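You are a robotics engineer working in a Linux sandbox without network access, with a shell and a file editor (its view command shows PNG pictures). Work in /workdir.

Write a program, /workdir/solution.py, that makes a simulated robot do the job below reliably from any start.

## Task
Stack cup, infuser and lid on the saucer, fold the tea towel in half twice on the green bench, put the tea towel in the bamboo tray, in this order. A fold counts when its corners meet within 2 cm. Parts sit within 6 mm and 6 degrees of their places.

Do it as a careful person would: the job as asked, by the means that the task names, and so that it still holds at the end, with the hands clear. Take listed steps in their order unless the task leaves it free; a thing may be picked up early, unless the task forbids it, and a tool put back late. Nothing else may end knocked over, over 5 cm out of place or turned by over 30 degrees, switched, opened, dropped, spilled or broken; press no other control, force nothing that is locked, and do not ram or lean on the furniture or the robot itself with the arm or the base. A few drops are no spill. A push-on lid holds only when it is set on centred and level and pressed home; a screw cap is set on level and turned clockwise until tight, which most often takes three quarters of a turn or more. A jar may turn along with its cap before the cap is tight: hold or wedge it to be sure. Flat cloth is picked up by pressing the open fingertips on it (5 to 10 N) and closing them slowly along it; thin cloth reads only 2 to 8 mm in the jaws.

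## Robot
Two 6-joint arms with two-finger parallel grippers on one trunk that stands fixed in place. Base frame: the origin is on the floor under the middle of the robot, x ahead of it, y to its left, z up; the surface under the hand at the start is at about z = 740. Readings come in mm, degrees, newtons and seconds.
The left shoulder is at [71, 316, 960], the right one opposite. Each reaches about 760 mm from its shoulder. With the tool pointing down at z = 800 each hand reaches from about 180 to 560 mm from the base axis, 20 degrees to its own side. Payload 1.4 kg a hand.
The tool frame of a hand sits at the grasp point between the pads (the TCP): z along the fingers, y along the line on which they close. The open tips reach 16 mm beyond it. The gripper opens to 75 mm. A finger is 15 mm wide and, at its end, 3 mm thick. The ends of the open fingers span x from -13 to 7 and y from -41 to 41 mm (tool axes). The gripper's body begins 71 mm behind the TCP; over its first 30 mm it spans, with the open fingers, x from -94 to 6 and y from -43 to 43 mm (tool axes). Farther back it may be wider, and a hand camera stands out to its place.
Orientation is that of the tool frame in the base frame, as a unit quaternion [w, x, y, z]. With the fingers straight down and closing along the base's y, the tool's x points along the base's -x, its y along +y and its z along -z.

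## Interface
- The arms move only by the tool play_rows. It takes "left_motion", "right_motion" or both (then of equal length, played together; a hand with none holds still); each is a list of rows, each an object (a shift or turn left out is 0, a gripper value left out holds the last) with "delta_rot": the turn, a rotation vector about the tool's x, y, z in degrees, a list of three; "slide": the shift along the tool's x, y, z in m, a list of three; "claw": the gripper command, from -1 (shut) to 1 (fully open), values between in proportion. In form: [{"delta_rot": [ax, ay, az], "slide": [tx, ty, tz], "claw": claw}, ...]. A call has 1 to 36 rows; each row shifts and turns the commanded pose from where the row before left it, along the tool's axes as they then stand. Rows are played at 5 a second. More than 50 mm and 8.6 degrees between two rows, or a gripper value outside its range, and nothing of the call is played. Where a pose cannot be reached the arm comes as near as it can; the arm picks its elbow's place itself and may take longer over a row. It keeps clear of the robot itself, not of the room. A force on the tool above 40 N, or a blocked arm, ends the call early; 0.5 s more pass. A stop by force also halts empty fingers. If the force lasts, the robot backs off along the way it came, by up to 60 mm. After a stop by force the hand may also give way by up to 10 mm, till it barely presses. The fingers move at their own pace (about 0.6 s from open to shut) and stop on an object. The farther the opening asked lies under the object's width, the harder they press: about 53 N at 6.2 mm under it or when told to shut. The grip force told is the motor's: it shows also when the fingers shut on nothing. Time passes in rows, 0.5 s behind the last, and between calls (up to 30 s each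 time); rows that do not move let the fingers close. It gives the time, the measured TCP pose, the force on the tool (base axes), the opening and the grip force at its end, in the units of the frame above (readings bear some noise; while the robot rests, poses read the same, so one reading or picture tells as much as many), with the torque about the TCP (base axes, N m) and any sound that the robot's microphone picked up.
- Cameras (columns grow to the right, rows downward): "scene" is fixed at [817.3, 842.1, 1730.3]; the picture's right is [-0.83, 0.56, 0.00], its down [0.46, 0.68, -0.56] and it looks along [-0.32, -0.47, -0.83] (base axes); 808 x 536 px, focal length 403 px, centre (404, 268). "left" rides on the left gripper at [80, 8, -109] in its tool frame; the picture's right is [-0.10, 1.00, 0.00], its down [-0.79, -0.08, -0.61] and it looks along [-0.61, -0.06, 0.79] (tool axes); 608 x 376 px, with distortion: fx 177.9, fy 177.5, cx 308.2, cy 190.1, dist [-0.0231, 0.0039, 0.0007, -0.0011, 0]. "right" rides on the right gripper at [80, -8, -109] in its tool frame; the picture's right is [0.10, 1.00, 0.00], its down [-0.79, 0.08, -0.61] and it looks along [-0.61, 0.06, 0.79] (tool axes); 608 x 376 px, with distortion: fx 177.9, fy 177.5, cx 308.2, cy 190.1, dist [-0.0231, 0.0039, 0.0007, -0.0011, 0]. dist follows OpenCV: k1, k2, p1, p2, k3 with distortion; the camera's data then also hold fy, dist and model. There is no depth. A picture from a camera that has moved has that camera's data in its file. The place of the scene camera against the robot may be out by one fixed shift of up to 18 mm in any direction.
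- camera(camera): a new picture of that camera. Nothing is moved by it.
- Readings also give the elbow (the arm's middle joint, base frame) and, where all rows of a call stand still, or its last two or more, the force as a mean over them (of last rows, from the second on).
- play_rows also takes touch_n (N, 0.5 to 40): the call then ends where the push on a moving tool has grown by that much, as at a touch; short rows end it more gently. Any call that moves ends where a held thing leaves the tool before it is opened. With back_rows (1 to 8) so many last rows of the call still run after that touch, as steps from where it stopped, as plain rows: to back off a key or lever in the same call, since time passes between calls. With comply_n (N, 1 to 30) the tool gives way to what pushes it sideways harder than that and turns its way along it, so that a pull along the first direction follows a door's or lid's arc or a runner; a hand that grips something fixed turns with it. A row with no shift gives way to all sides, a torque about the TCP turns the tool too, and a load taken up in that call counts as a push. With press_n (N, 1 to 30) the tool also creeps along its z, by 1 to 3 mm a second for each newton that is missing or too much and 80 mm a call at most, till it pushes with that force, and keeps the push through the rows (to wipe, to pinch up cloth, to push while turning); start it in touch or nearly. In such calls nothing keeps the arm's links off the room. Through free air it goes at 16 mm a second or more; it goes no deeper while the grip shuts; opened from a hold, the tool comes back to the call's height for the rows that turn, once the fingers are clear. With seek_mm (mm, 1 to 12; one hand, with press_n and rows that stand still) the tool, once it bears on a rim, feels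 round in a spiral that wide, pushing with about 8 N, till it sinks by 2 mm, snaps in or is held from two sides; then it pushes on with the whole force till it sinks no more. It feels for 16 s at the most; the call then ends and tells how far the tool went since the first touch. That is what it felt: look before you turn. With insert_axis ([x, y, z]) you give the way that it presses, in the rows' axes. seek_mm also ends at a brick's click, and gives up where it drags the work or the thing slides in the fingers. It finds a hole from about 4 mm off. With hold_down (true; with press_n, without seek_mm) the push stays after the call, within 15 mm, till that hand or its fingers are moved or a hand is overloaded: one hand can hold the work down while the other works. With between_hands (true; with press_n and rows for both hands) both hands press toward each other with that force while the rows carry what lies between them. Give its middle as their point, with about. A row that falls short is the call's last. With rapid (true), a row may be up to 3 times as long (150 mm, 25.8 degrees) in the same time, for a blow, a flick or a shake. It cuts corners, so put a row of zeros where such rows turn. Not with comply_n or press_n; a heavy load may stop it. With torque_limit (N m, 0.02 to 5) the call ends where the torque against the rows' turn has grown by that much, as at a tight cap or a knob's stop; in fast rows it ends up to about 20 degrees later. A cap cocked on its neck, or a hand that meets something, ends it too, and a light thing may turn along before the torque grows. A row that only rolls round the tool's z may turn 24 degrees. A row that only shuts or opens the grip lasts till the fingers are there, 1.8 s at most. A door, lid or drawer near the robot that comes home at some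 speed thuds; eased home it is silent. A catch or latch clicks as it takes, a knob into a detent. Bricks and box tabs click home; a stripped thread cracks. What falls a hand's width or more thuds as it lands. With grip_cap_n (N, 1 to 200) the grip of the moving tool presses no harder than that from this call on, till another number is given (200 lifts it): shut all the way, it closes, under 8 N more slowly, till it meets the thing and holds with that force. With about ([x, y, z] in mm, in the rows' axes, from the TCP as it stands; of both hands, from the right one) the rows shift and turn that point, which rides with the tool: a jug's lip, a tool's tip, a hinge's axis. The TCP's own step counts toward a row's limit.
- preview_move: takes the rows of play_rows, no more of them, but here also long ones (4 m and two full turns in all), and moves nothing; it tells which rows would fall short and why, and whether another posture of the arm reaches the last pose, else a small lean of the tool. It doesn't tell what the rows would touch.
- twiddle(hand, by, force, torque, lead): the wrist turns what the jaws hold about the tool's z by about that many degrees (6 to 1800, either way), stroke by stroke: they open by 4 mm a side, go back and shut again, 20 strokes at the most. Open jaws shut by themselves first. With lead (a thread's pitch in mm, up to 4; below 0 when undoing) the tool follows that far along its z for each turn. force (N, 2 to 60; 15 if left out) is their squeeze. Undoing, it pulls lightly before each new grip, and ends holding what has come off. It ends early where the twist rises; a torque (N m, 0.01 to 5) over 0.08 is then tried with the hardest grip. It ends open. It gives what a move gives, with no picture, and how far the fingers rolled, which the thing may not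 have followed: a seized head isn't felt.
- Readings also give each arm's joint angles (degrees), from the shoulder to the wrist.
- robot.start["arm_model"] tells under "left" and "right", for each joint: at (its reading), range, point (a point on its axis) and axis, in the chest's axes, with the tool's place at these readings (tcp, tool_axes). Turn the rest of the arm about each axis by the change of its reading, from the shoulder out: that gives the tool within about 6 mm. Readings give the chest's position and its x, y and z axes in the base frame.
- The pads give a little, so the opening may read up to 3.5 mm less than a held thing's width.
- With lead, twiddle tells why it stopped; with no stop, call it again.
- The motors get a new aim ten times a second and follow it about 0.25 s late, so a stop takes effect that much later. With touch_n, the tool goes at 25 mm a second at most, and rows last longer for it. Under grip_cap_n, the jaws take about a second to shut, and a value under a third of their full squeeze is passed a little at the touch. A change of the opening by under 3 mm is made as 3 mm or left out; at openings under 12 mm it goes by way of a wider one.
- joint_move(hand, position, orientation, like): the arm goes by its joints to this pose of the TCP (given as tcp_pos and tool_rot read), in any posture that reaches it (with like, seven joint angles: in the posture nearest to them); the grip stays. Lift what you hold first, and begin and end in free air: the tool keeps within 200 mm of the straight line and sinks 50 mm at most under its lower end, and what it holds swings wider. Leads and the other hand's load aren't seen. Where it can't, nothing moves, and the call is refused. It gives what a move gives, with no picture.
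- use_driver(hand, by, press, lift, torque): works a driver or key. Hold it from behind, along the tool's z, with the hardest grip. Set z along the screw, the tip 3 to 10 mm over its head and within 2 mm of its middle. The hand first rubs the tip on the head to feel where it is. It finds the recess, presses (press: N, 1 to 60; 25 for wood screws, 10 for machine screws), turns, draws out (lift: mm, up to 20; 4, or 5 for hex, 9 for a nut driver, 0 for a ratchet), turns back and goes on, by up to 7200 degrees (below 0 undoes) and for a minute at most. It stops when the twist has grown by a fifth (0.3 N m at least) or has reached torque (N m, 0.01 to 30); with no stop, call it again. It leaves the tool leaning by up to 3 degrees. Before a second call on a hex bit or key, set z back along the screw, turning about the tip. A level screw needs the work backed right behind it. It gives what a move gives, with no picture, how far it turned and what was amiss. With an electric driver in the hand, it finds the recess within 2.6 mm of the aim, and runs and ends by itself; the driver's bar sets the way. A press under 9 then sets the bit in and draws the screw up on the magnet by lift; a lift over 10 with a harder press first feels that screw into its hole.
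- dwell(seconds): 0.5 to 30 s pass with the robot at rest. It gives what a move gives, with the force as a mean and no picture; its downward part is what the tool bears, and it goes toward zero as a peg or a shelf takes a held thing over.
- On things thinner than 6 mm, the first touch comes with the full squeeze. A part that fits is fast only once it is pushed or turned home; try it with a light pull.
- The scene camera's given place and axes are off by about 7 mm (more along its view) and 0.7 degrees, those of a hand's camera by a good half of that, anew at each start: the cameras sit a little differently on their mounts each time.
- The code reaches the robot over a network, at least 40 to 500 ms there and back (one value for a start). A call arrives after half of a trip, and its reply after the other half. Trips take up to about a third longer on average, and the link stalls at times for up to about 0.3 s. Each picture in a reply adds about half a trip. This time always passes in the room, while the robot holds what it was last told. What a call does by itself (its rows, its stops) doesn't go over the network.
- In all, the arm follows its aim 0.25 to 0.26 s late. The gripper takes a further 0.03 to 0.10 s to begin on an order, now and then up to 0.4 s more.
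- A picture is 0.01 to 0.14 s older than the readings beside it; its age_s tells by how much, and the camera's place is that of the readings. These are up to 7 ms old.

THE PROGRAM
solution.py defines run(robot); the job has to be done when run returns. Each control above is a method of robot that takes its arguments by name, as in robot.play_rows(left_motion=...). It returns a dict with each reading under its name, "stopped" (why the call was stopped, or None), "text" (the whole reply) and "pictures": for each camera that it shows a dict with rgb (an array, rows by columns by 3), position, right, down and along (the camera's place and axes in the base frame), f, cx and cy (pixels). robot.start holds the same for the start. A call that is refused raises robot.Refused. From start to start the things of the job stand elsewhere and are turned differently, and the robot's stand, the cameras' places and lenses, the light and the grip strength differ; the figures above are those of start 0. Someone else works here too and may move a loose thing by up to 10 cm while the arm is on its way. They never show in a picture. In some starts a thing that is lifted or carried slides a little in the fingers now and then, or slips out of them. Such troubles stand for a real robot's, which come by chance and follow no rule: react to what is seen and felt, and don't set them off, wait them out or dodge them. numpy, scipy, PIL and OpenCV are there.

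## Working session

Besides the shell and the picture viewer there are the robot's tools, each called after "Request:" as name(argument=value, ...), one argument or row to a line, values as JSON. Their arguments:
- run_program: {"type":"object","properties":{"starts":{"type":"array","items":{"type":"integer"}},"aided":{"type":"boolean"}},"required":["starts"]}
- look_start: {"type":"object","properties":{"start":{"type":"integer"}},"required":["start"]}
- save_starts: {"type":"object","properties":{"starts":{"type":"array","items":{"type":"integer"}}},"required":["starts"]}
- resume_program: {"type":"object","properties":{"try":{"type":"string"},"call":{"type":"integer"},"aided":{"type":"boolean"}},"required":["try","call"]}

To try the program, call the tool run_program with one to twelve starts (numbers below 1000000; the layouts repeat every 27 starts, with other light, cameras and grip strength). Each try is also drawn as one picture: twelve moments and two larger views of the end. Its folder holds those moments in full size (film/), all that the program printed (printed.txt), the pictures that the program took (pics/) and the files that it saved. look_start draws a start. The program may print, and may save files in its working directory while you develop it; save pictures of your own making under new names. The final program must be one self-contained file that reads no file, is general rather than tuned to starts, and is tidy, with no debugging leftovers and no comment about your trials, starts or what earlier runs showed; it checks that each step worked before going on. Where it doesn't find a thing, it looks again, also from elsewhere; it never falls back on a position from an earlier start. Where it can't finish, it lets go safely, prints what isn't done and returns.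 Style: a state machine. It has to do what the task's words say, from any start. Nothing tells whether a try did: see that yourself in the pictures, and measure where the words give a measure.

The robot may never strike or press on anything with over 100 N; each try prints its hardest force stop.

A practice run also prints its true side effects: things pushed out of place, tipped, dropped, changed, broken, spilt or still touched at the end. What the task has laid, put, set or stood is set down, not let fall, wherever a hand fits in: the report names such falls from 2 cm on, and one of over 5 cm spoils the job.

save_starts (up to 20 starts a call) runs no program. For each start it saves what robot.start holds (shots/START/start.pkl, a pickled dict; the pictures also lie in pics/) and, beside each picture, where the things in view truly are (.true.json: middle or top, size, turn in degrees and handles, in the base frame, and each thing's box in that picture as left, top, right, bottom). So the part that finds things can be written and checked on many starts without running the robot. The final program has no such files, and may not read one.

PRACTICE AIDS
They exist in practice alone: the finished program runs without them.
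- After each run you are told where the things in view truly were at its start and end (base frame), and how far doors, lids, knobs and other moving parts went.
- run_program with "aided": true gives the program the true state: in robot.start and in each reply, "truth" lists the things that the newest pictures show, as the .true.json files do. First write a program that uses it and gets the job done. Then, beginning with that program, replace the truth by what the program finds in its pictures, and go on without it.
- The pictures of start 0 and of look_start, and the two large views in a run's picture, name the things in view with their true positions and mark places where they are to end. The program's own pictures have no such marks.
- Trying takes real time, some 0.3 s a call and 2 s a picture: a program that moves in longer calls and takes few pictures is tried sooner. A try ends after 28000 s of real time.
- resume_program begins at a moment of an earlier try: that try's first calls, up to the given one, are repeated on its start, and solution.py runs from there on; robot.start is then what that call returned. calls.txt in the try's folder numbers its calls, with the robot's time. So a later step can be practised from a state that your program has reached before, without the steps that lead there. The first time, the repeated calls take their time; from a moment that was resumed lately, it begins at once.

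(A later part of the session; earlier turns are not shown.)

```bash
cd /workdir; cat src/f_stack.py; cat src/d_outlines.py
```

```text
# ---------------------------------------------------------------------------- stacking

Grip = namedtuple("Grip", "radius depth opening release widths")
GRIPS = {CUP: Grip(34.0, 22.0, 30.0, 17.0, (0.8, 11.0)),
         INFUSER: Grip(0.0, 9.0, 67.0, 11.0, (51.0, 66.0)),
         LID: Grip(0.0, 14.5, 45.0, 19.0, (10.0, 20.0))}
FINGERTIP = np.array([[7.0, 0, TIP], [-8.0, 0, TIP]])
HOVER = 60.0
BORNE_OUT = 0.5
SWINGS = (0, 15, -15, 30, -30, 50, -50, 70, -70, 90, -90)


def grip_pose(part, yaw, tilt, side):
    """The tool's pose on a part that stands at the origin: on its middle, or on its rim."""
    grip, R = GRIPS[part], pointing_down(yaw, tilt)
    lowest = (FINGERTIP @ R.T)[:, 2].min()
    middle = R @ [-1.5 - 0.15 * grip.depth, 0, TIP - 0.5 * grip.depth]
    return Pose(np.r_[side * grip.radius * R[:2, 1] - middle[:2],
                      part.height - grip.depth - lowest], R)


class Stacker:
    """Finds the parts of the tea set and sets them on each other with the left hand."""

    hand = "left"

    def __init__(self, body):
        self.body = body
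        self.where = {}
        self.handle = 0.0
        self.stacked = 1
        self.held = self.taken_at = None

    @property
    def part(self):
        return STACK[self.stacked]

    @property
    def base(self):
        return STACK[self.stacked - 1]

    def blocks(self, *but):
        """The parts as things to keep clear of."""
        blocks = [Block(pose.p, 0.0, part.radius, pose.p[2] + part.height)
                  for part, pose in self.where.items() if part not in but]
        if CUP in self.where and CUP not in but:
            cup = self.where[CUP].p
            blocks.append(Block(cup + 50 * towards(self.handle), 0.0, 17.0, cup[2] + 62))
        return blocks

    def find_all(self, pictures):
        """Find the stack so far and the loose parts."""
        plan = Plan(self.body.calibration.bench.p, BENCH_HALF - 15, 5.0)
        places = plan.xy.reshape(-1, 2)
        for part in (SAUCER, CUP, LID, INFUSER):
            if part in STACK[1:self.stacked]:
                pose = upright(at(self.where[SAUCER].p, part.seat))
            else:
                pose, likeness = part.search(pictures, places)
                if likeness < 0.35:
                    raise Trouble(f"the {part.name} is not to be seen")
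                pose = part.fit(pictures, pose, 8, 1, 0.1)[0]
                places = places[norm(places - pose.p[:2]) > part.radius + 20]
            self.where[part] = pose
            part.hide(pictures, pose)
            if part is CUP and self.stacked == 1:
                self.handle = find_handle(pictures, pose)

    def measure(self, part, picture, sideways, upward, tilt=1.0):
        """Fit a standing part near where it was, past the others. Returns the pose found."""
        was, eye = self.where[part], picture.pose.p
        for other, pose in self.where.items():
            aside = norm(pose.p[:2] - was.p[:2]) > 25
            if norm(pose.p - eye) < norm(was.p - eye) if aside else other.seat > part.seat:
                other.hide([picture], pose)
        pose, share = part.fit([picture], was, sideways, upward, tilt)
        note("measure", part.name, share, pose.p - was.p, slant(pose))
        if share < BORNE_OUT:
            raise Trouble(f"the {part.name} is not where it was")
        self.where[part] = upright(pose.p)
        return pose

    def strain(self, tool, rise, opening):
        """How awkward it is to take a pose and to rise from it; infinite where it can't be done."""
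        poses = [tool, tool.shifted(rise * UP)]
        if not all(in_reach(self.hand, pose, 3.0) for pose in poses):
            return np.inf
        others = self.blocks(self.part, *STACK[:self.stacked])
        room = min(room_for(self.hand, tool, opening, others) + 4, room_for(
            self.hand, tool, opening, self.blocks(self.part) + [BENCH_BLOCK], fingers=False))
        if room < 5:
            return np.inf
        stretch = max(inverse(self.hand, pose)[1] for pose in poses)
        q = inverse(self.hand, tool)[0]
        return 2 * max(0, 30 - room) + max(0, stretch + 35) + 0.1 * (abs(q[4] - 90) + abs(q[5]))

    def ways_to_seat(self, held):
        """Poses of the part in its seat, turned so that the hand gets there; the best first."""
        seat = self.where[self.base].p + (self.part.seat - self.base.seat) * UP
        yaw = bearing(self.hand, seat) - heading(held.inverse().R[:, 1]) + 90
        poses = [Pose(seat, rot_z(yaw + more)) for more in SWINGS]
        ways = [(self.strain(pose @ held.inverse(), self.part.entry + 30, GRIPS[self.part].opening),
                 pose) for pose in poses]
        return sorted(ways, key=lambda way: way[0])

    def choose_grip(self):
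        """The tool's pose on the part with which both taking it and seating it come easiest."""
        part, foot = self.part, self.where[self.part]
        choices = []
        for tilt in range(0, 67, 3):
            for side in (1, -1) if part is CUP else (0,):
                seating = self.ways_to_seat(grip_pose(part, 0, tilt, side).inverse())[0][0]
                for more in SWINGS if np.isfinite(seating) else ():
                    yaw = bearing(self.hand, foot.p) + more
                    if part is not CUP or abs(wrap(yaw + 90 * side - self.handle)) > 65:
                        grip = grip_pose(part, yaw, tilt, side)
                        taking = self.strain(foot @ grip, HOVER, GRIPS[part].opening)
                        choices.append((taking + seating + 0.6 * tilt, grip, (tilt, more, side)))
        choices.sort(key=lambda choice: choice[0])
        for strain, grip, what in choices[:12]:
            tool = foot @ grip
            if np.isfinite(strain) and self.body.can({self.hand: swing(
                    self.hand, self.body.pose(self.hand), tool.shifted(HOVER * UP), 20, 8) + [tool]}):
                note("grip", part.name, what, strain)
                return grip
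        raise Trouble(f"the {part.name} is out of reach")

    def take(self):
        """Grip the next part and lift it a little."""
        body, hand, part = self.body, self.hand, self.part
        grip, tool = GRIPS[part], self.choose_grip()

        def over(height):
            return (self.where[part] @ tool).shifted(height * UP)

        body.travel({hand: over(HOVER)}, self.blocks(), grip.opening)
        self.measure(part, body.look(hand), 18, 5)
        body.lead({hand: [over(grip.depth + 10)]}, speed=80)
        self.measure(part, body.look(hand), 6, 3)
        body.settle({hand: over(grip.depth + 5)})
        body.lead({hand: [over(2)]}, speed=40)
        self.measure(part, body.look(hand), 4, 3)
        body.settle({hand: over(0)}, 1.0, 3)
        note("at grip", body.pose(hand).p - over(0).p)
        body.grip([hand], 0, 6.0)
        self.taken_at = self.where[part]
        self.held = body.pose(hand).inverse() @ self.taken_at
        note("closed", body.opening(hand), body.pose(hand).p - over(0).p)
        self.check_grip()
        stacked = norm(self.taken_at.p[:2] - self.where[self.base].p[:2]) < 25
        body.lead({hand: [body.pose(hand).shifted((25 + stacked * part.entry) * UP)]}, speed=60)
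        self.see_held()

    def check_grip(self):
        low, high = GRIPS[self.part].widths
        if not low < self.body.opening(self.hand) < high:
            raise Trouble(f"the {self.part.name} is not in the grip")

    def see_held(self):
        """Measure how the part sits in the hand, in which it may have slid or swung."""
        self.check_grip()
        picture = self.body.look(self.hand)
        tool, pad = self.body.pose(self.hand), upright([0, 0, TIP - 6])
        fits = []
        for angle in (0, 4, -4, 8, -8, 14, -14):
            swung = tool @ Pose(pad.p, rot_y(angle)) @ pad.inverse() @ self.held
            pose, share = self.part.fit([picture], swung, 5, 8, 4)
            fits.append((share - 0.004 * abs(angle), pose))
        share, pose = max(fits, key=lambda fit: fit[0])
        note("held", self.part.name, share, (tool @ self.held).twist_to(pose), slant(pose))
        if share < 0.8 * BORNE_OUT:
            raise Trouble(f"the {self.part.name} has shifted in the grip")
        self.held, self.where[self.part] = tool.inverse() @ pose, pose
        return picture

    def carrying(self, goal, height):
        """The part's poses on its way to a goal: level at this height, then up beside the goal."""
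        start = self.body.pose(self.hand) @ self.held
        way = goal.p[:2] - start.p[:2]
        share = np.clip(1 - (self.part.radius + SAUCER.radius) / (norm(way) + 1e-6), 0, 1)
        beside, top = start.p[:2] + share * way, max(height, goal.p[2] - BENCH_Z)
        low = [at(start.p, height), at(beside, height)] if share else []
        corners = np.array([start.p, *low, at(beside, top), at(goal.p, top), goal.p])
        along = np.r_[0, np.cumsum(norm(np.diff(corners, axis=0)) + 1e-3)]
        marks = np.unique(np.r_[along, np.linspace(0, along[-1], 14)])[1:]
        spin = start.twist_to(goal)[3:]
        return [Pose(np.array([np.interp(mark, along, column) for column in corners.T]),
                     turn(spin * mark / along[-1]) @ start.R) for mark in marks]

    def carry(self, goals):
        """Bring the part to the first of these poses it can reach, no higher than it has to."""
        hand, part, others = self.hand, self.part, self.blocks(self.part)
        skirt = rings((65 if part is CUP else part.radius, 0), (0, 0), step=6)
        for goal in goals:
            for height in (25, 45, 75, 95, 115):
                feet = self.carrying(goal, height)
                path = [foot @ self.held.inverse() for foot in feet]
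                load = np.vstack([np.c_[foot.apply(skirt), np.zeros(len(skirt))] for foot in feet])
                if (all(block.gaps(load).min() > 7 for block in others)
                        and all(in_reach(hand, pose, 0.0) for pose in path)
                        and min(room_for(hand, pose, self.body.opening(hand), others)
                                for pose in path) > 5 and self.body.can({hand: path})):
                    note("carry", height)
                    self.body.lead({hand: path}, speed=130, spin=30)
                    return goal
        raise Trouble(f"no free way for the {part.name}")

    def seat(self):
        """Carry the held part to the stack, line it up, lower it and let go."""
        body, hand, part, base = self.body, self.hand, self.part, self.base
        ways = [pose.shifted((part.entry + 22) * UP)
                for strain, pose in self.ways_to_seat(self.held)[:5] if np.isfinite(strain)]
        turned = self.carry(ways).R

        def over(height):
            foot = self.where[base].p + (part.seat - base.seat + height) * UP
            return Pose(foot, turned) @ self.held.inverse()

        self.measure(base, self.see_held(), 12, 4)
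        for _ in range(4):
            body.lead({hand: [over(part.entry + 5)]}, speed=50)
            body.settle({hand: over(part.entry + 5)}, 1.0, 2)
            self.measure(base, self.see_held(), 4, 2)
            off = over(part.entry + 5).p - body.pose(hand).p
            note("off", off)
            if norm(off[:2]) < 1.2:
                break
        for height in (*np.linspace(part.entry, 1, 2 + int(part.entry / 20)), -2.5):
            body.move({hand: [over(height)]}, speed=30)
            note("down", body.pose(hand).p - over(0).p, body.state[hand + "_wrist_force"])
        self.see_held()
        note("before release", self.where[part].p - self.where[base].p)
        self.let_go()
        self.stacked += 1

    def let_go(self):
        """Open the fingers and draw them up and clear."""
        body, hand, part = self.body, self.hand, self.part
        foot = body.pose(hand) @ self.held
        self.where[part], self.held = upright(foot.p), None
        if part is CUP:
            self.handle += heading(foot.R[:, 0])
        body.grip([hand], body.opening(hand) + GRIPS[part].release, 5.0)
        body.move({hand: [body.pose(hand).shifted(50 * UP)]}, speed=60)

    def put_back(self):
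        """Set the held part down where it was taken, or else where it is, and let go."""
        body, hand = self.body, self.hand
        if (body.pose(hand) @ self.held).p[2] > self.taken_at.p[2] + 10:
            try:
                self.carry([self.taken_at.shifted(22 * UP)])
            except Trouble as trouble:
                print(trouble)
            drop = (body.pose(hand) @ self.held).p[2] - BENCH_Z + 3
            body.move({hand: [body.pose(hand).shifted(-drop * UP)]}, speed=25, touch_n=8)
        self.let_go()

    def sits_well(self):
        """Whether the topmost part sits level, centred and fully down."""
        part, picture = self.base, self.body.look(self.hand)
        pose = self.measure(part, picture, 8, 6, 6)
        off = pose.p - self.measure(SAUCER, picture, 8, 4).p - part.seat * UP
        note("SEATED", part.name, off, slant(pose))
        return norm(off[:2]) < 4.5 and off[2] < 3.5 and slant(pose) < 4.5

    def follow_stack(self, pictures):
        """Find the saucer anew, and with it what stands on it."""
        for part in STACK[self.stacked:]:
            part.hide(pictures, self.where[part])
        places = Plan(self.where[SAUCER].p, (130, 130), 4.0).xy.reshape(-1, 2)
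        pose, likeness = SAUCER.search(pictures, places)
        if likeness < 0.3:
            raise Trouble("the saucer is not to be seen")
        pose = SAUCER.fit(pictures, pose, 8, 1, 0.1)[0]
        for part in STACK[:self.stacked]:
            self.where[part] = upright(at(pose.p, part.seat))


# ---------------------------------------------------------------------------- the towel and the tray

CHECK_PERIOD = 39.5
TRAY_HEIGHT, TRAY_FLOOR = 30.0, 5.0


class Outline:
    """A flat thing with four corners: near right, far right, far left, near left."""

    def __init__(self, corners):
        self.corners = corners
        self.middle = corners.mean(0)
        self.depths = norm(corners[[1, 2]] - corners[[0, 3]])
        self.widths = norm(corners[[3, 2]] - corners[[0, 1]])
        self.ahead = unit(np.cross(corners[2] + corners[3] - corners[0] - corners[1], UP)
                          + corners[1] + corners[2] - corners[0] - corners[3])
        self.yaw = heading(self.ahead)

    @classmethod
    def find(cls, pictures, bench, colour, thickness, mark=None):
        """The largest patch of a colour on the bench, if need be near pixels of a second one."""
        plan = Plan(bench.p, BENCH_HALF - 4, 4.0)
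        patch = plan.mean(pictures, colour, thickness / 2) > 0.5
        if mark:
            marks = cv2.blur(plan.mean(pictures, mark, thickness / 2), (13, 13))
            patch &= marks > 0.12
        patch = cv2.morphologyEx(patch.astype(np.uint8), cv2.MORPH_CLOSE, np.ones((3, 3)))
        patch = cv2.morphologyEx(patch, cv2.MORPH_OPEN, np.ones((7, 7)))
        _, labels, stats, _ = cv2.connectedComponentsWithStats(patch)
< truncated lines 310-324 >
...self.corners, (len(steps), 1))

        def moved(shifts):
            return self.corners + np.c_[shifts.reshape(4, 2), np.zeros(4)]

        def rim(picture, shifts):
            points = shares @ moved(shifts)
            averted = np.cross(sides, picture.pose.p - points)[:, 2] > 0
            return points + thickness * averted[:, None] * UP

        def residuals(shifts):
            return np.concatenate([
                ((picture.project(rim(picture, shifts)[rows]) - pixels) * normal).sum(1)
                for picture, (rows, pixels, normal) in zip(pictures, found)])

        shifts = np.zeros(8)
        for reach, scale in ((8, 3.0), (5, 1.5), (3, 1.0)):
            found = [picture.edges(rim(picture, shifts), rim(picture, shifts) + unit(sides), reach,
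                                   getattr(picture, colour)) for picture in pictures]
            if sum(len(edges[0]) for edges in found) < 15:
                break
            shifts = robust_fit(residuals, shifts, 0, np.eye(8) / spread ** 2, scale)[0]
        return Outline(moved(shifts))

    def point(self, ahead, left):
        """The point so far ahead of and to the left of the middle, by shares of the half sides."""
        weights = np.prod(1 + rectangle([ahead, left])[:, :2], axis=1) / 4
        return weights @ self.corners

    def side(self, ahead, left):
        """A point of the right or left side, and the way inward from it."""
        return self.point(ahead, left), unit(self.point(ahead, -left) - self.point(ahead, left))


def cross_section(picture, origin, inward):
    """Look across the towel's side near a point of it.

    Returns how far inward of that point the side lies, and how far inward of the side the
    check of the top layer is at its lightest, which is None where too little is in view."""
    depths = np.arange(-35.0, 100.0)
    grid = origin + np.arange(-40, 40, 2)[:, None, None] * np.cross(inward, UP) + depths[:, None] * inward
    pixels = picture.project(grid + 2 * UP)
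    rgb, clear = sample(picture.rgb, pixels), sample(picture.clear, pixels) > 0.99
    inside = rgb[clear & (depths > 20)]
    if len(inside) < 300 or clear[:, abs(depths) < 25].sum(0).min() < 6:
        raise Trouble("the towel's side is not in view")
    neither_white_nor_blue = np.linalg.svd(inside, full_matrices=False)[2][2]
    bench = (clear * (rgb @ neither_white_nor_blue)).sum(0) / (clear.sum(0) + 1e-6)
    bench /= np.median(bench[10:20])
    border = 18 + np.argmax(bench[18:] < 0.5)
    edge = depths[border - 8] - 0.5 + bench[border - 8:border + 8].sum()
    weights = np.clip(np.minimum(depths - edge - 12, edge + 66 - depths), 0, 8)
    rows = clear[:, weights > 0].all(1)
    if rows.sum() < 8:
        return edge, None
    angles = 2 * np.pi * (depths - edge) / CHECK_PERIOD
    waves = np.c_[np.cos(angles), np.sin(angles), np.ones(len(depths)), depths] * weights[:, None]
    wave = np.linalg.lstsq(waves, weights * rgb[rows, :, 0].mean(0), rcond=None)[0]
    return edge, heading(wave) / 360 * CHECK_PERIOD
```

```bash
cd /workdir; cat dev/hooks.py dev/rec.py; grep -n -A60 "state first_fold" runs/106_start8/notes.txt | cut -c1-260 | head -90; cat /tmp/t.py /tmp/z.py
```

```text
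"""Development only: notes and truth."""
import numpy as np
CTX={}
def truth_corners(r):
    t=g=None
    for p in r.pics[::-1][:3]:
        T=p.get('truth')
        if not T: continue
        T={a['name']:a for a in (T['things'] if isinstance(T,dict) else T)}
        t=t or T.get('tea towel');g=g or T.get('green bench')
    if g: CTX['top']=np.array(g['top'],float)
    if t and 'top' in CTX: return r.body.calibration.bench.apply(np.array(t['own_corners'])-CTX['top']),t
    return None,None
def I(a): return str(np.round(np.asarray(a,float)).astype(int).tolist()).replace(' ','')
def fmt(a):
    if isinstance(a,(float,np.floating)): return f'{a:.2f}'
    if hasattr(a,'corners'): return f'{I(a.middle[:2])} yaw {a.yaw:.1f} d{I(a.depths)} w{I(a.widths)}'
    if isinstance(a,(np.ndarray,list,tuple)):
        try: return str(np.round(np.asarray(a,float),1).tolist()).replace(' ','')
        except Exception: return str(a)
    return str(a)
def state(r,o=None):
    C,t=truth_corners(r)
    if C is None: return ''
    n=np.linalg.norm;gap=max(n(a-b) for a in C for b in C)
    if gap<120: s=f'GAP {gap:.1f} {I((C-C.mean(0)))} at {I(C.mean(0))}'
    elif n(C[0]-C[3])<120: s=f'HALF {I(C[0]-C[3])} {I(C[1]-C[2])} at {I(C[[3,2],:2])}'
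    elif o is not None: s=f'err {I((o.corners-C)[:,:2])}'
    else: s=I(C)
    return f" || {s} top {t['top_z']}"
def pack(o):
    f=lambda k:('part',k.name) if hasattr(k,'seat') else k
    return {k:({f(a):b for a,b in v.items()} if isinstance(v,dict) else v) for k,v in vars(o).items() if k not in('body','stacker','folder','robot')}
def note(*a):
    r=CTX.get('rec');tag=str(a[0])
    if r is not None: r.tag=tag.lstrip('!')
    if r is not None and 'objects' in CTX:
        import copy;b,*rest=CTX['objects']
        r.states[len(r.log)]=copy.deepcopy((b.calibration.x,b.calibration.P,b.chroma,[pack(o) for o in rest]),{id(p):p for p in CTX.get('keep',())})
    if CTX.get('quiet'): return
    if r is None: return print(*map(fmt,a))
    line=' '.join([f"[{len(r.log)} {r.last['t']:.0f}]",*map(fmt,a)])
    if tag[0]=='!' and CTX.get('peek'):
        for c in CTX['peek']: r.camera(camera=c)
        line+=state(r)
    elif tag in('towel','PINCHED'): line+=state(r,a[-1])
    open('notes.txt','a').write(line+'\n')
    if tag.isupper(): print(line if tag!='PINCHED' else ' '.join(line.split()[:5]))
"""Recorder proxy for experiments."""
import pickle,time,numpy as np
class Rec:
    def __init__(s,robot):
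        s.r=robot;s.start=robot.start;s.Refused=robot.Refused;s.log=[];s.pics=[];s.last=robot.start;s.tag='';s.truth=robot.start.get('truth');s.t0=time.time();s.body=None;s.states={}
    def __getattr__(s,name):
        f=getattr(s.r,name)
        def g(**k):
            r=f(**k)
            if 'truth' in r: s.truth=r['truth']
            if 't' in r: s.last=r
            s.log.append((name,k,{a:b for a,b in r.items() if a!='pictures'},s.tag))
            if name=='camera':
                c=k['camera'];p=dict(r['pictures'][c]);p.update(cam=c,tag=s.tag,call=len(s.log),truth=r.get('truth'),state={a:b for a,b in s.last.items() if a not in('pictures','truth')})
                if s.body is not None: p['x']=s.body.calibration.x.copy();p['P']=s.body.calibration.P.copy();p['chroma']=dict(s.body.chroma)
                s.pics.append(p)
            return r
        return g
    def things(s):
        t=s.truth;t=t['things'] if isinstance(t,dict) and 'things' in t else t
        return {x['name']:x for x in t}
    def show(s,tag,*hands):
        r=s.last;o=f"[{len(s.log)}] {tag} t={r['t']} real={time.time()-s.t0:.0f}"
        for h in hands: o+=f" | {h[0]} {s.body.pose(h).p.round(1)} F={r[h+'_wrist_force']} w={r[h+'_width']} g={r[h+'_grasp_force']}"
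        print(o,r['stopped'] or '')
    def save(s): pickle.dump(s.states,open('states.pkl','wb'));pickle.dump({'log':s.log,'pics':s.pics,'start':s.start},open('data.pkl','wb'))
94:[125 123] state first_fold
95-[125 123] skew left 0 0
96-[125 123] skew right 0 0
97-[130 127] easing [452.3,40.0,0.0] {'left': 30, 'right': -10.0} [1.4,27.7,26.9,26.9,26.9,26.9,26.9,26.9,26.9,-0.0,-0.0] [1.8,-7.6,-8.5,-8.5,-8.5,-8.5,-8.5,-8.5,-8.5,-0.0,-0.0]
98-[133 127] towel [459,-54] yaw -3.4 d[316,315] w[454,460] || err [[-1,0],[0,-1],[-1,2],[1,1]] top 743.0
99-[133 127] aim [336.0,-63.9,740.0] [580.6,-79.8,740.0] [14.9,16.8]
100-[139 136] pressed [-0.5,0.9,3.4] [5.1,2.3,3.5]
101-[143 144] PINCHED [2.0,2.3] [3.5,-6.3] 37.77 [464,-55] yaw -2.2 d[317,319] w[417,422] || err [[-1,-1],[0,1],[3,0],[0,0]] top 758.0
102-[146 144] easing [452.3,40.0,0.0] {'left': 30, 'right': -10.0} [1.4,27.7,26.9,26.9,26.9,26.9,26.9,26.9,26.9,-0.0,-0.0] [1.8,-7.6,-8.5,-8.5,-8.5,-8.5,-8.5,-8.5,-8.5,-0.0,-3.4]
103-[147 149] hang [2.0,2.3]
104-[150 154] !ledge 5.40 5.06 [324.0,11.0,764.7] [575.8,18.9,762.0] || HALF [1,7,2] [-4,28,2] at [[297,-189],[613,-180]] top 776.0
105-[155 161] state find_towel
106-[160 164] tray [387,-419] yaw -0.2 d[299,299] w[223,223]
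107-[160 164] towel [451,-66] yaw 2.6 d[319,319] w[229,235] || HALF [0,7,2] [-4,28,2] at [[297,-189],[613,-179]] top 759.0
108-[160 164] !FOUND 1 [451,-66] yaw 2.6 d[319,319] w[229,235] || HALF [0,7,2] [-4,28,2] at [[297,-189],[613,-179]] top 759.0
109-[161 164] state check_fold
110-[161 164] state second_fold
111-[161 164] skew left 0 0
112-[161 164] skew right 0 0
113-[164 168] easing [339.0,-66.4,0.0] {'left': 0, 'right': 0} [1.0,0.5,11.1,3.7,14.8,29.4,36.6,36.6,36.6] [-1.2,-0.6,3.5,3.5,14.1,27.9,34.6,34.6,31.3]
114-[167 168] towel [450,-70] yaw 2.4 d[321,325] w[221,221] || HALF [0,7,2] [-4,28,2] at [[297,-189],[613,-179]] top 759.0
115-[167 168] side left -4.56 [444.4,40.5,740.0]
116-[167 168] side right -3.88 [454.8,-180.4,740.0]
117-[173 177] pressed [1.2,-0.5,0.6] [-0.3,1.4,0.9]
118-[174 177] !corner -5.23 [454.5,-180.3,741.2] || HALF [0,7,2] [-4,28,2] at [[297,-189],[613,-179]] top 759.0
119-[181 184] pressed [-0.3,0.5,0.6] [0.0,1.1,1.1]
120-[182 184] !corner -1.98 [454.6,-184.2,741.2] || HALF [0,7,2] [-4,28,2] at [[297,-189],[613,-179]] top 759.0
121-[187 188] PINCHED [3.0,0.0] [1.6,12.0] 19.52 [452,-66] yaw 1.3 d[316,290] w[222,219] || HALF [-2,8,1] [7,13,1] at [[303,-181],[603,-177]] top 763.0
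122-[190 193] state find_towel
123-[195 197] tray [387,-419] yaw -0.2 d[299,300] w[223,224]
124-[195 197] towel [455,-64] yaw 2.0 d[321,301] w[226,235] || HALF [-1,8,1] [7,13,1] at [[301,-182],[610,-177]] top 757.0
125-[195 197] !FOUND 1 [455,-64] yaw 2.0 d[321,301] w[226,235] || HALF [-1,8,1] [7,13,1] at [[301,-182],[610,-177]] top 757.0
126-[196 197] state check_fold
127-[196 197] state second_fold
128-[196 197] skew left 0 0
129-[196 197] skew right 0 0
130-[199 202] easing [339.0,-64.5,0.0] {'left': 0, 'right': 0} [0.8,0.4,11.1,3.7,14.8,29.4,36.6,36.6,36.6] [-1.0,-0.5,3.5,3.5,14.1,27.9,34.6,34.6,31.3]
131-[202 202] towel [455,-68] yaw 1.4 d[324,306] w[221,219] || HALF [-1,8,1] [7,13,1] at [[301,-182],[610,-177]] top 757.0
132-[202 202] side left -2.32 [450.5,42.2,740.0]
133-[202 202] side right -3.82 [460.0,-177.3,740.0]
134-[208 210] pressed [-0.0,0.9,0.6] [-0.3,0.9,1.1]
135-[209 210] !corner -5.21 [459.7,-177.6,741.2] || HALF [-1,8,1] [7,13,1] at [[301,-182],[610,-177]] top 758.0
136-[216 217] pressed [0.5,0.3,0.6] [0.6,0.6,0.4]
137-[217 217] !corner -0.75 [460.5,-182.1,740.5] || HALF [-1,8,1] [7,13,1] at [[301,-182],[610,-177]] top 758.0
138-[222 222] PINCHED [2.6,2.9] [-10.5,8.8] 33.19 [460,-65] yaw 3.0 d[296,268] w[222,218] || HALF [-2,8,1] [12,14,0] at [[325,-184],[598,-171]] top 771.0
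139-[223 222] easing [339.0,-71.0,0.0] {'left': 0, 'right': 0} [0.8,0.5,11.3,3.9,15.0,29.6,36.8,36.8,36.8] [-1.0,-0.6,3.3,3.3,13.8,27.6,34.3,34.3,34.3]
140-[224 225] hang [2.6,2.9]
141-[230 236] state find_towel
142-[235 240] tray [387,-419] yaw -0.3 d[299,300] w[223,224]
143-[235 240] towel [412,-62] yaw 3.8 d[158,158] w[226,239] || GAP 16.2 [[-10,4,-1],[6,3,1],[1,-5,1],[4,-3,0]] at [490,-172,742] top 759.0
144-[235 240] !FOUND 2 [412,-62] yaw 3.8 d[158,158] w[226,239] || GAP 16.2 [[-10,4,-1],[6,3,1],[1,-5,1],[4,-3,0]] at [490,-172,742] top 759.0
145-[236 240] state check_fold
146-[236 240] state move_towel
147-[236 240] skew right 0 0
148-[241 244] towel [412,-58] yaw 4.1 d[158,159] w[232,247] || GAP 16.2 [[-10,4,-1],[6,3,1],[1,-5,1],[4,-3,0]] at [490,-172,742] top 759.0
149-[241 244] bite at [495.5,-174.4,740.0] [497.2,-174.3,740.0]
150-[245 250] pressed [0.2,-0.7,-2.4]
151-[246 259] !BITTEN 3.80 || GAP 21.8 [[-6,-5,-12],[5,5,0],[-1,-2,10],[2,2,2]] at [468,-148,752] top 765.0
152-[248 263] !hang 3.60 || [[298,-68,753],[382,-33,1026],[374,-39,1032],[379,-36,1027]] top 1037.0
153-[250 267] !over 3.60 || [[406,-243,783],[518,-333,1032],[510,-329,1040],[514,-330,1034]] top 1044.0
154-[252 272] !laid 3.60 || [[406,-240,741],[317,-469,768],[313,-463,776],[314,-465,770]] top 801.0
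# t RUNS cam tags cols [zoom]: hand crops by tag
import sys,glob;sys.path.insert(0,'/workdir/dev')
from tutil import *
ims=[];z=len(sys.argv)>5
for run in sys.argv[1].split(','):
    d=pickle.load(open(sorted(glob.glob(f'/workdir/runs/{run}*/data.pkl'),key=len)[0],'rb'))
    for p in d['pics']:
        if p['cam'][0] not in sys.argv[2] or p['tag'] not in sys.argv[3].split(','): continue
        im=np.clip(np.array(p['rgb'])*1.3,0,255).astype(np.uint8)
        if p['cam']=='scene':
            t=tr(p['truth']).get('tea towel') if p['truth'] else None;c=Picture(p,campose(p)).project(np.array([t['centre']]))[0].astype(int) if t else np.array([400,268])
            im=np.pad(im,((100,100),(100,100),(0,0)))[c[1]+45:c[1]+155,c[0]+25:c[0]+175]
        else: im=im[::-1,::-1][150:282,210:390] if z else im[::-1,::-1][120:340,150:450]
        im=cv2.resize(np.ascontiguousarray(im),(300,220),interpolation=cv2.INTER_CUBIC)
        cv2.putText(im,f"{run} {p['cam'][0]}{p['call']} {p['tag']}",(5,14),0,.45,(255,255,0),1);ims.append(im)
grid(ims,int(sys.argv[4]))
# z RUN:tag:cam[:x,y] ... zoomed crops (flipped hand pics)
import sys,glob;sys.path.insert(0,'/workdir/dev')
from tutil import *
ims=[]
for a in sys.argv[2:]:
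    run,tag,cam=a.split(':')[:3]
    d=pickle.load(open(sorted(glob.glob(f'/workdir/runs/{run}*/data.pkl'),key=len)[0],'rb'))
    for p in d['pics']:
        if p['cam'][0]!=cam or p['tag']!=tag: continue
        im=np.clip(np.array(p['rgb'])*1.25,0,255).astype(np.uint8);t=tr(p['truth']).get('tea towel')
        px=Picture(p,campose(p)).project(np.array(t['own_corners'],float));c=px.mean(0).astype(int);w=50
        im=np.pad(im,((100,100),(100,100),(0,0)))[c[1]+100-w:c[1]+100+w,c[0]+100-w:c[0]+100+w]
        if cam!='s': im=im[::-1,::-1]
        im=cv2.resize(np.ascontiguousarray(im),(260,260),interpolation=cv2.INTER_CUBIC)
        cv2.putText(im,f"{run} {cam} {tag}",(5,14),0,.45,(255,255,0),1);ims.append(im)
grid(ims,int(sys.argv[1]))
```

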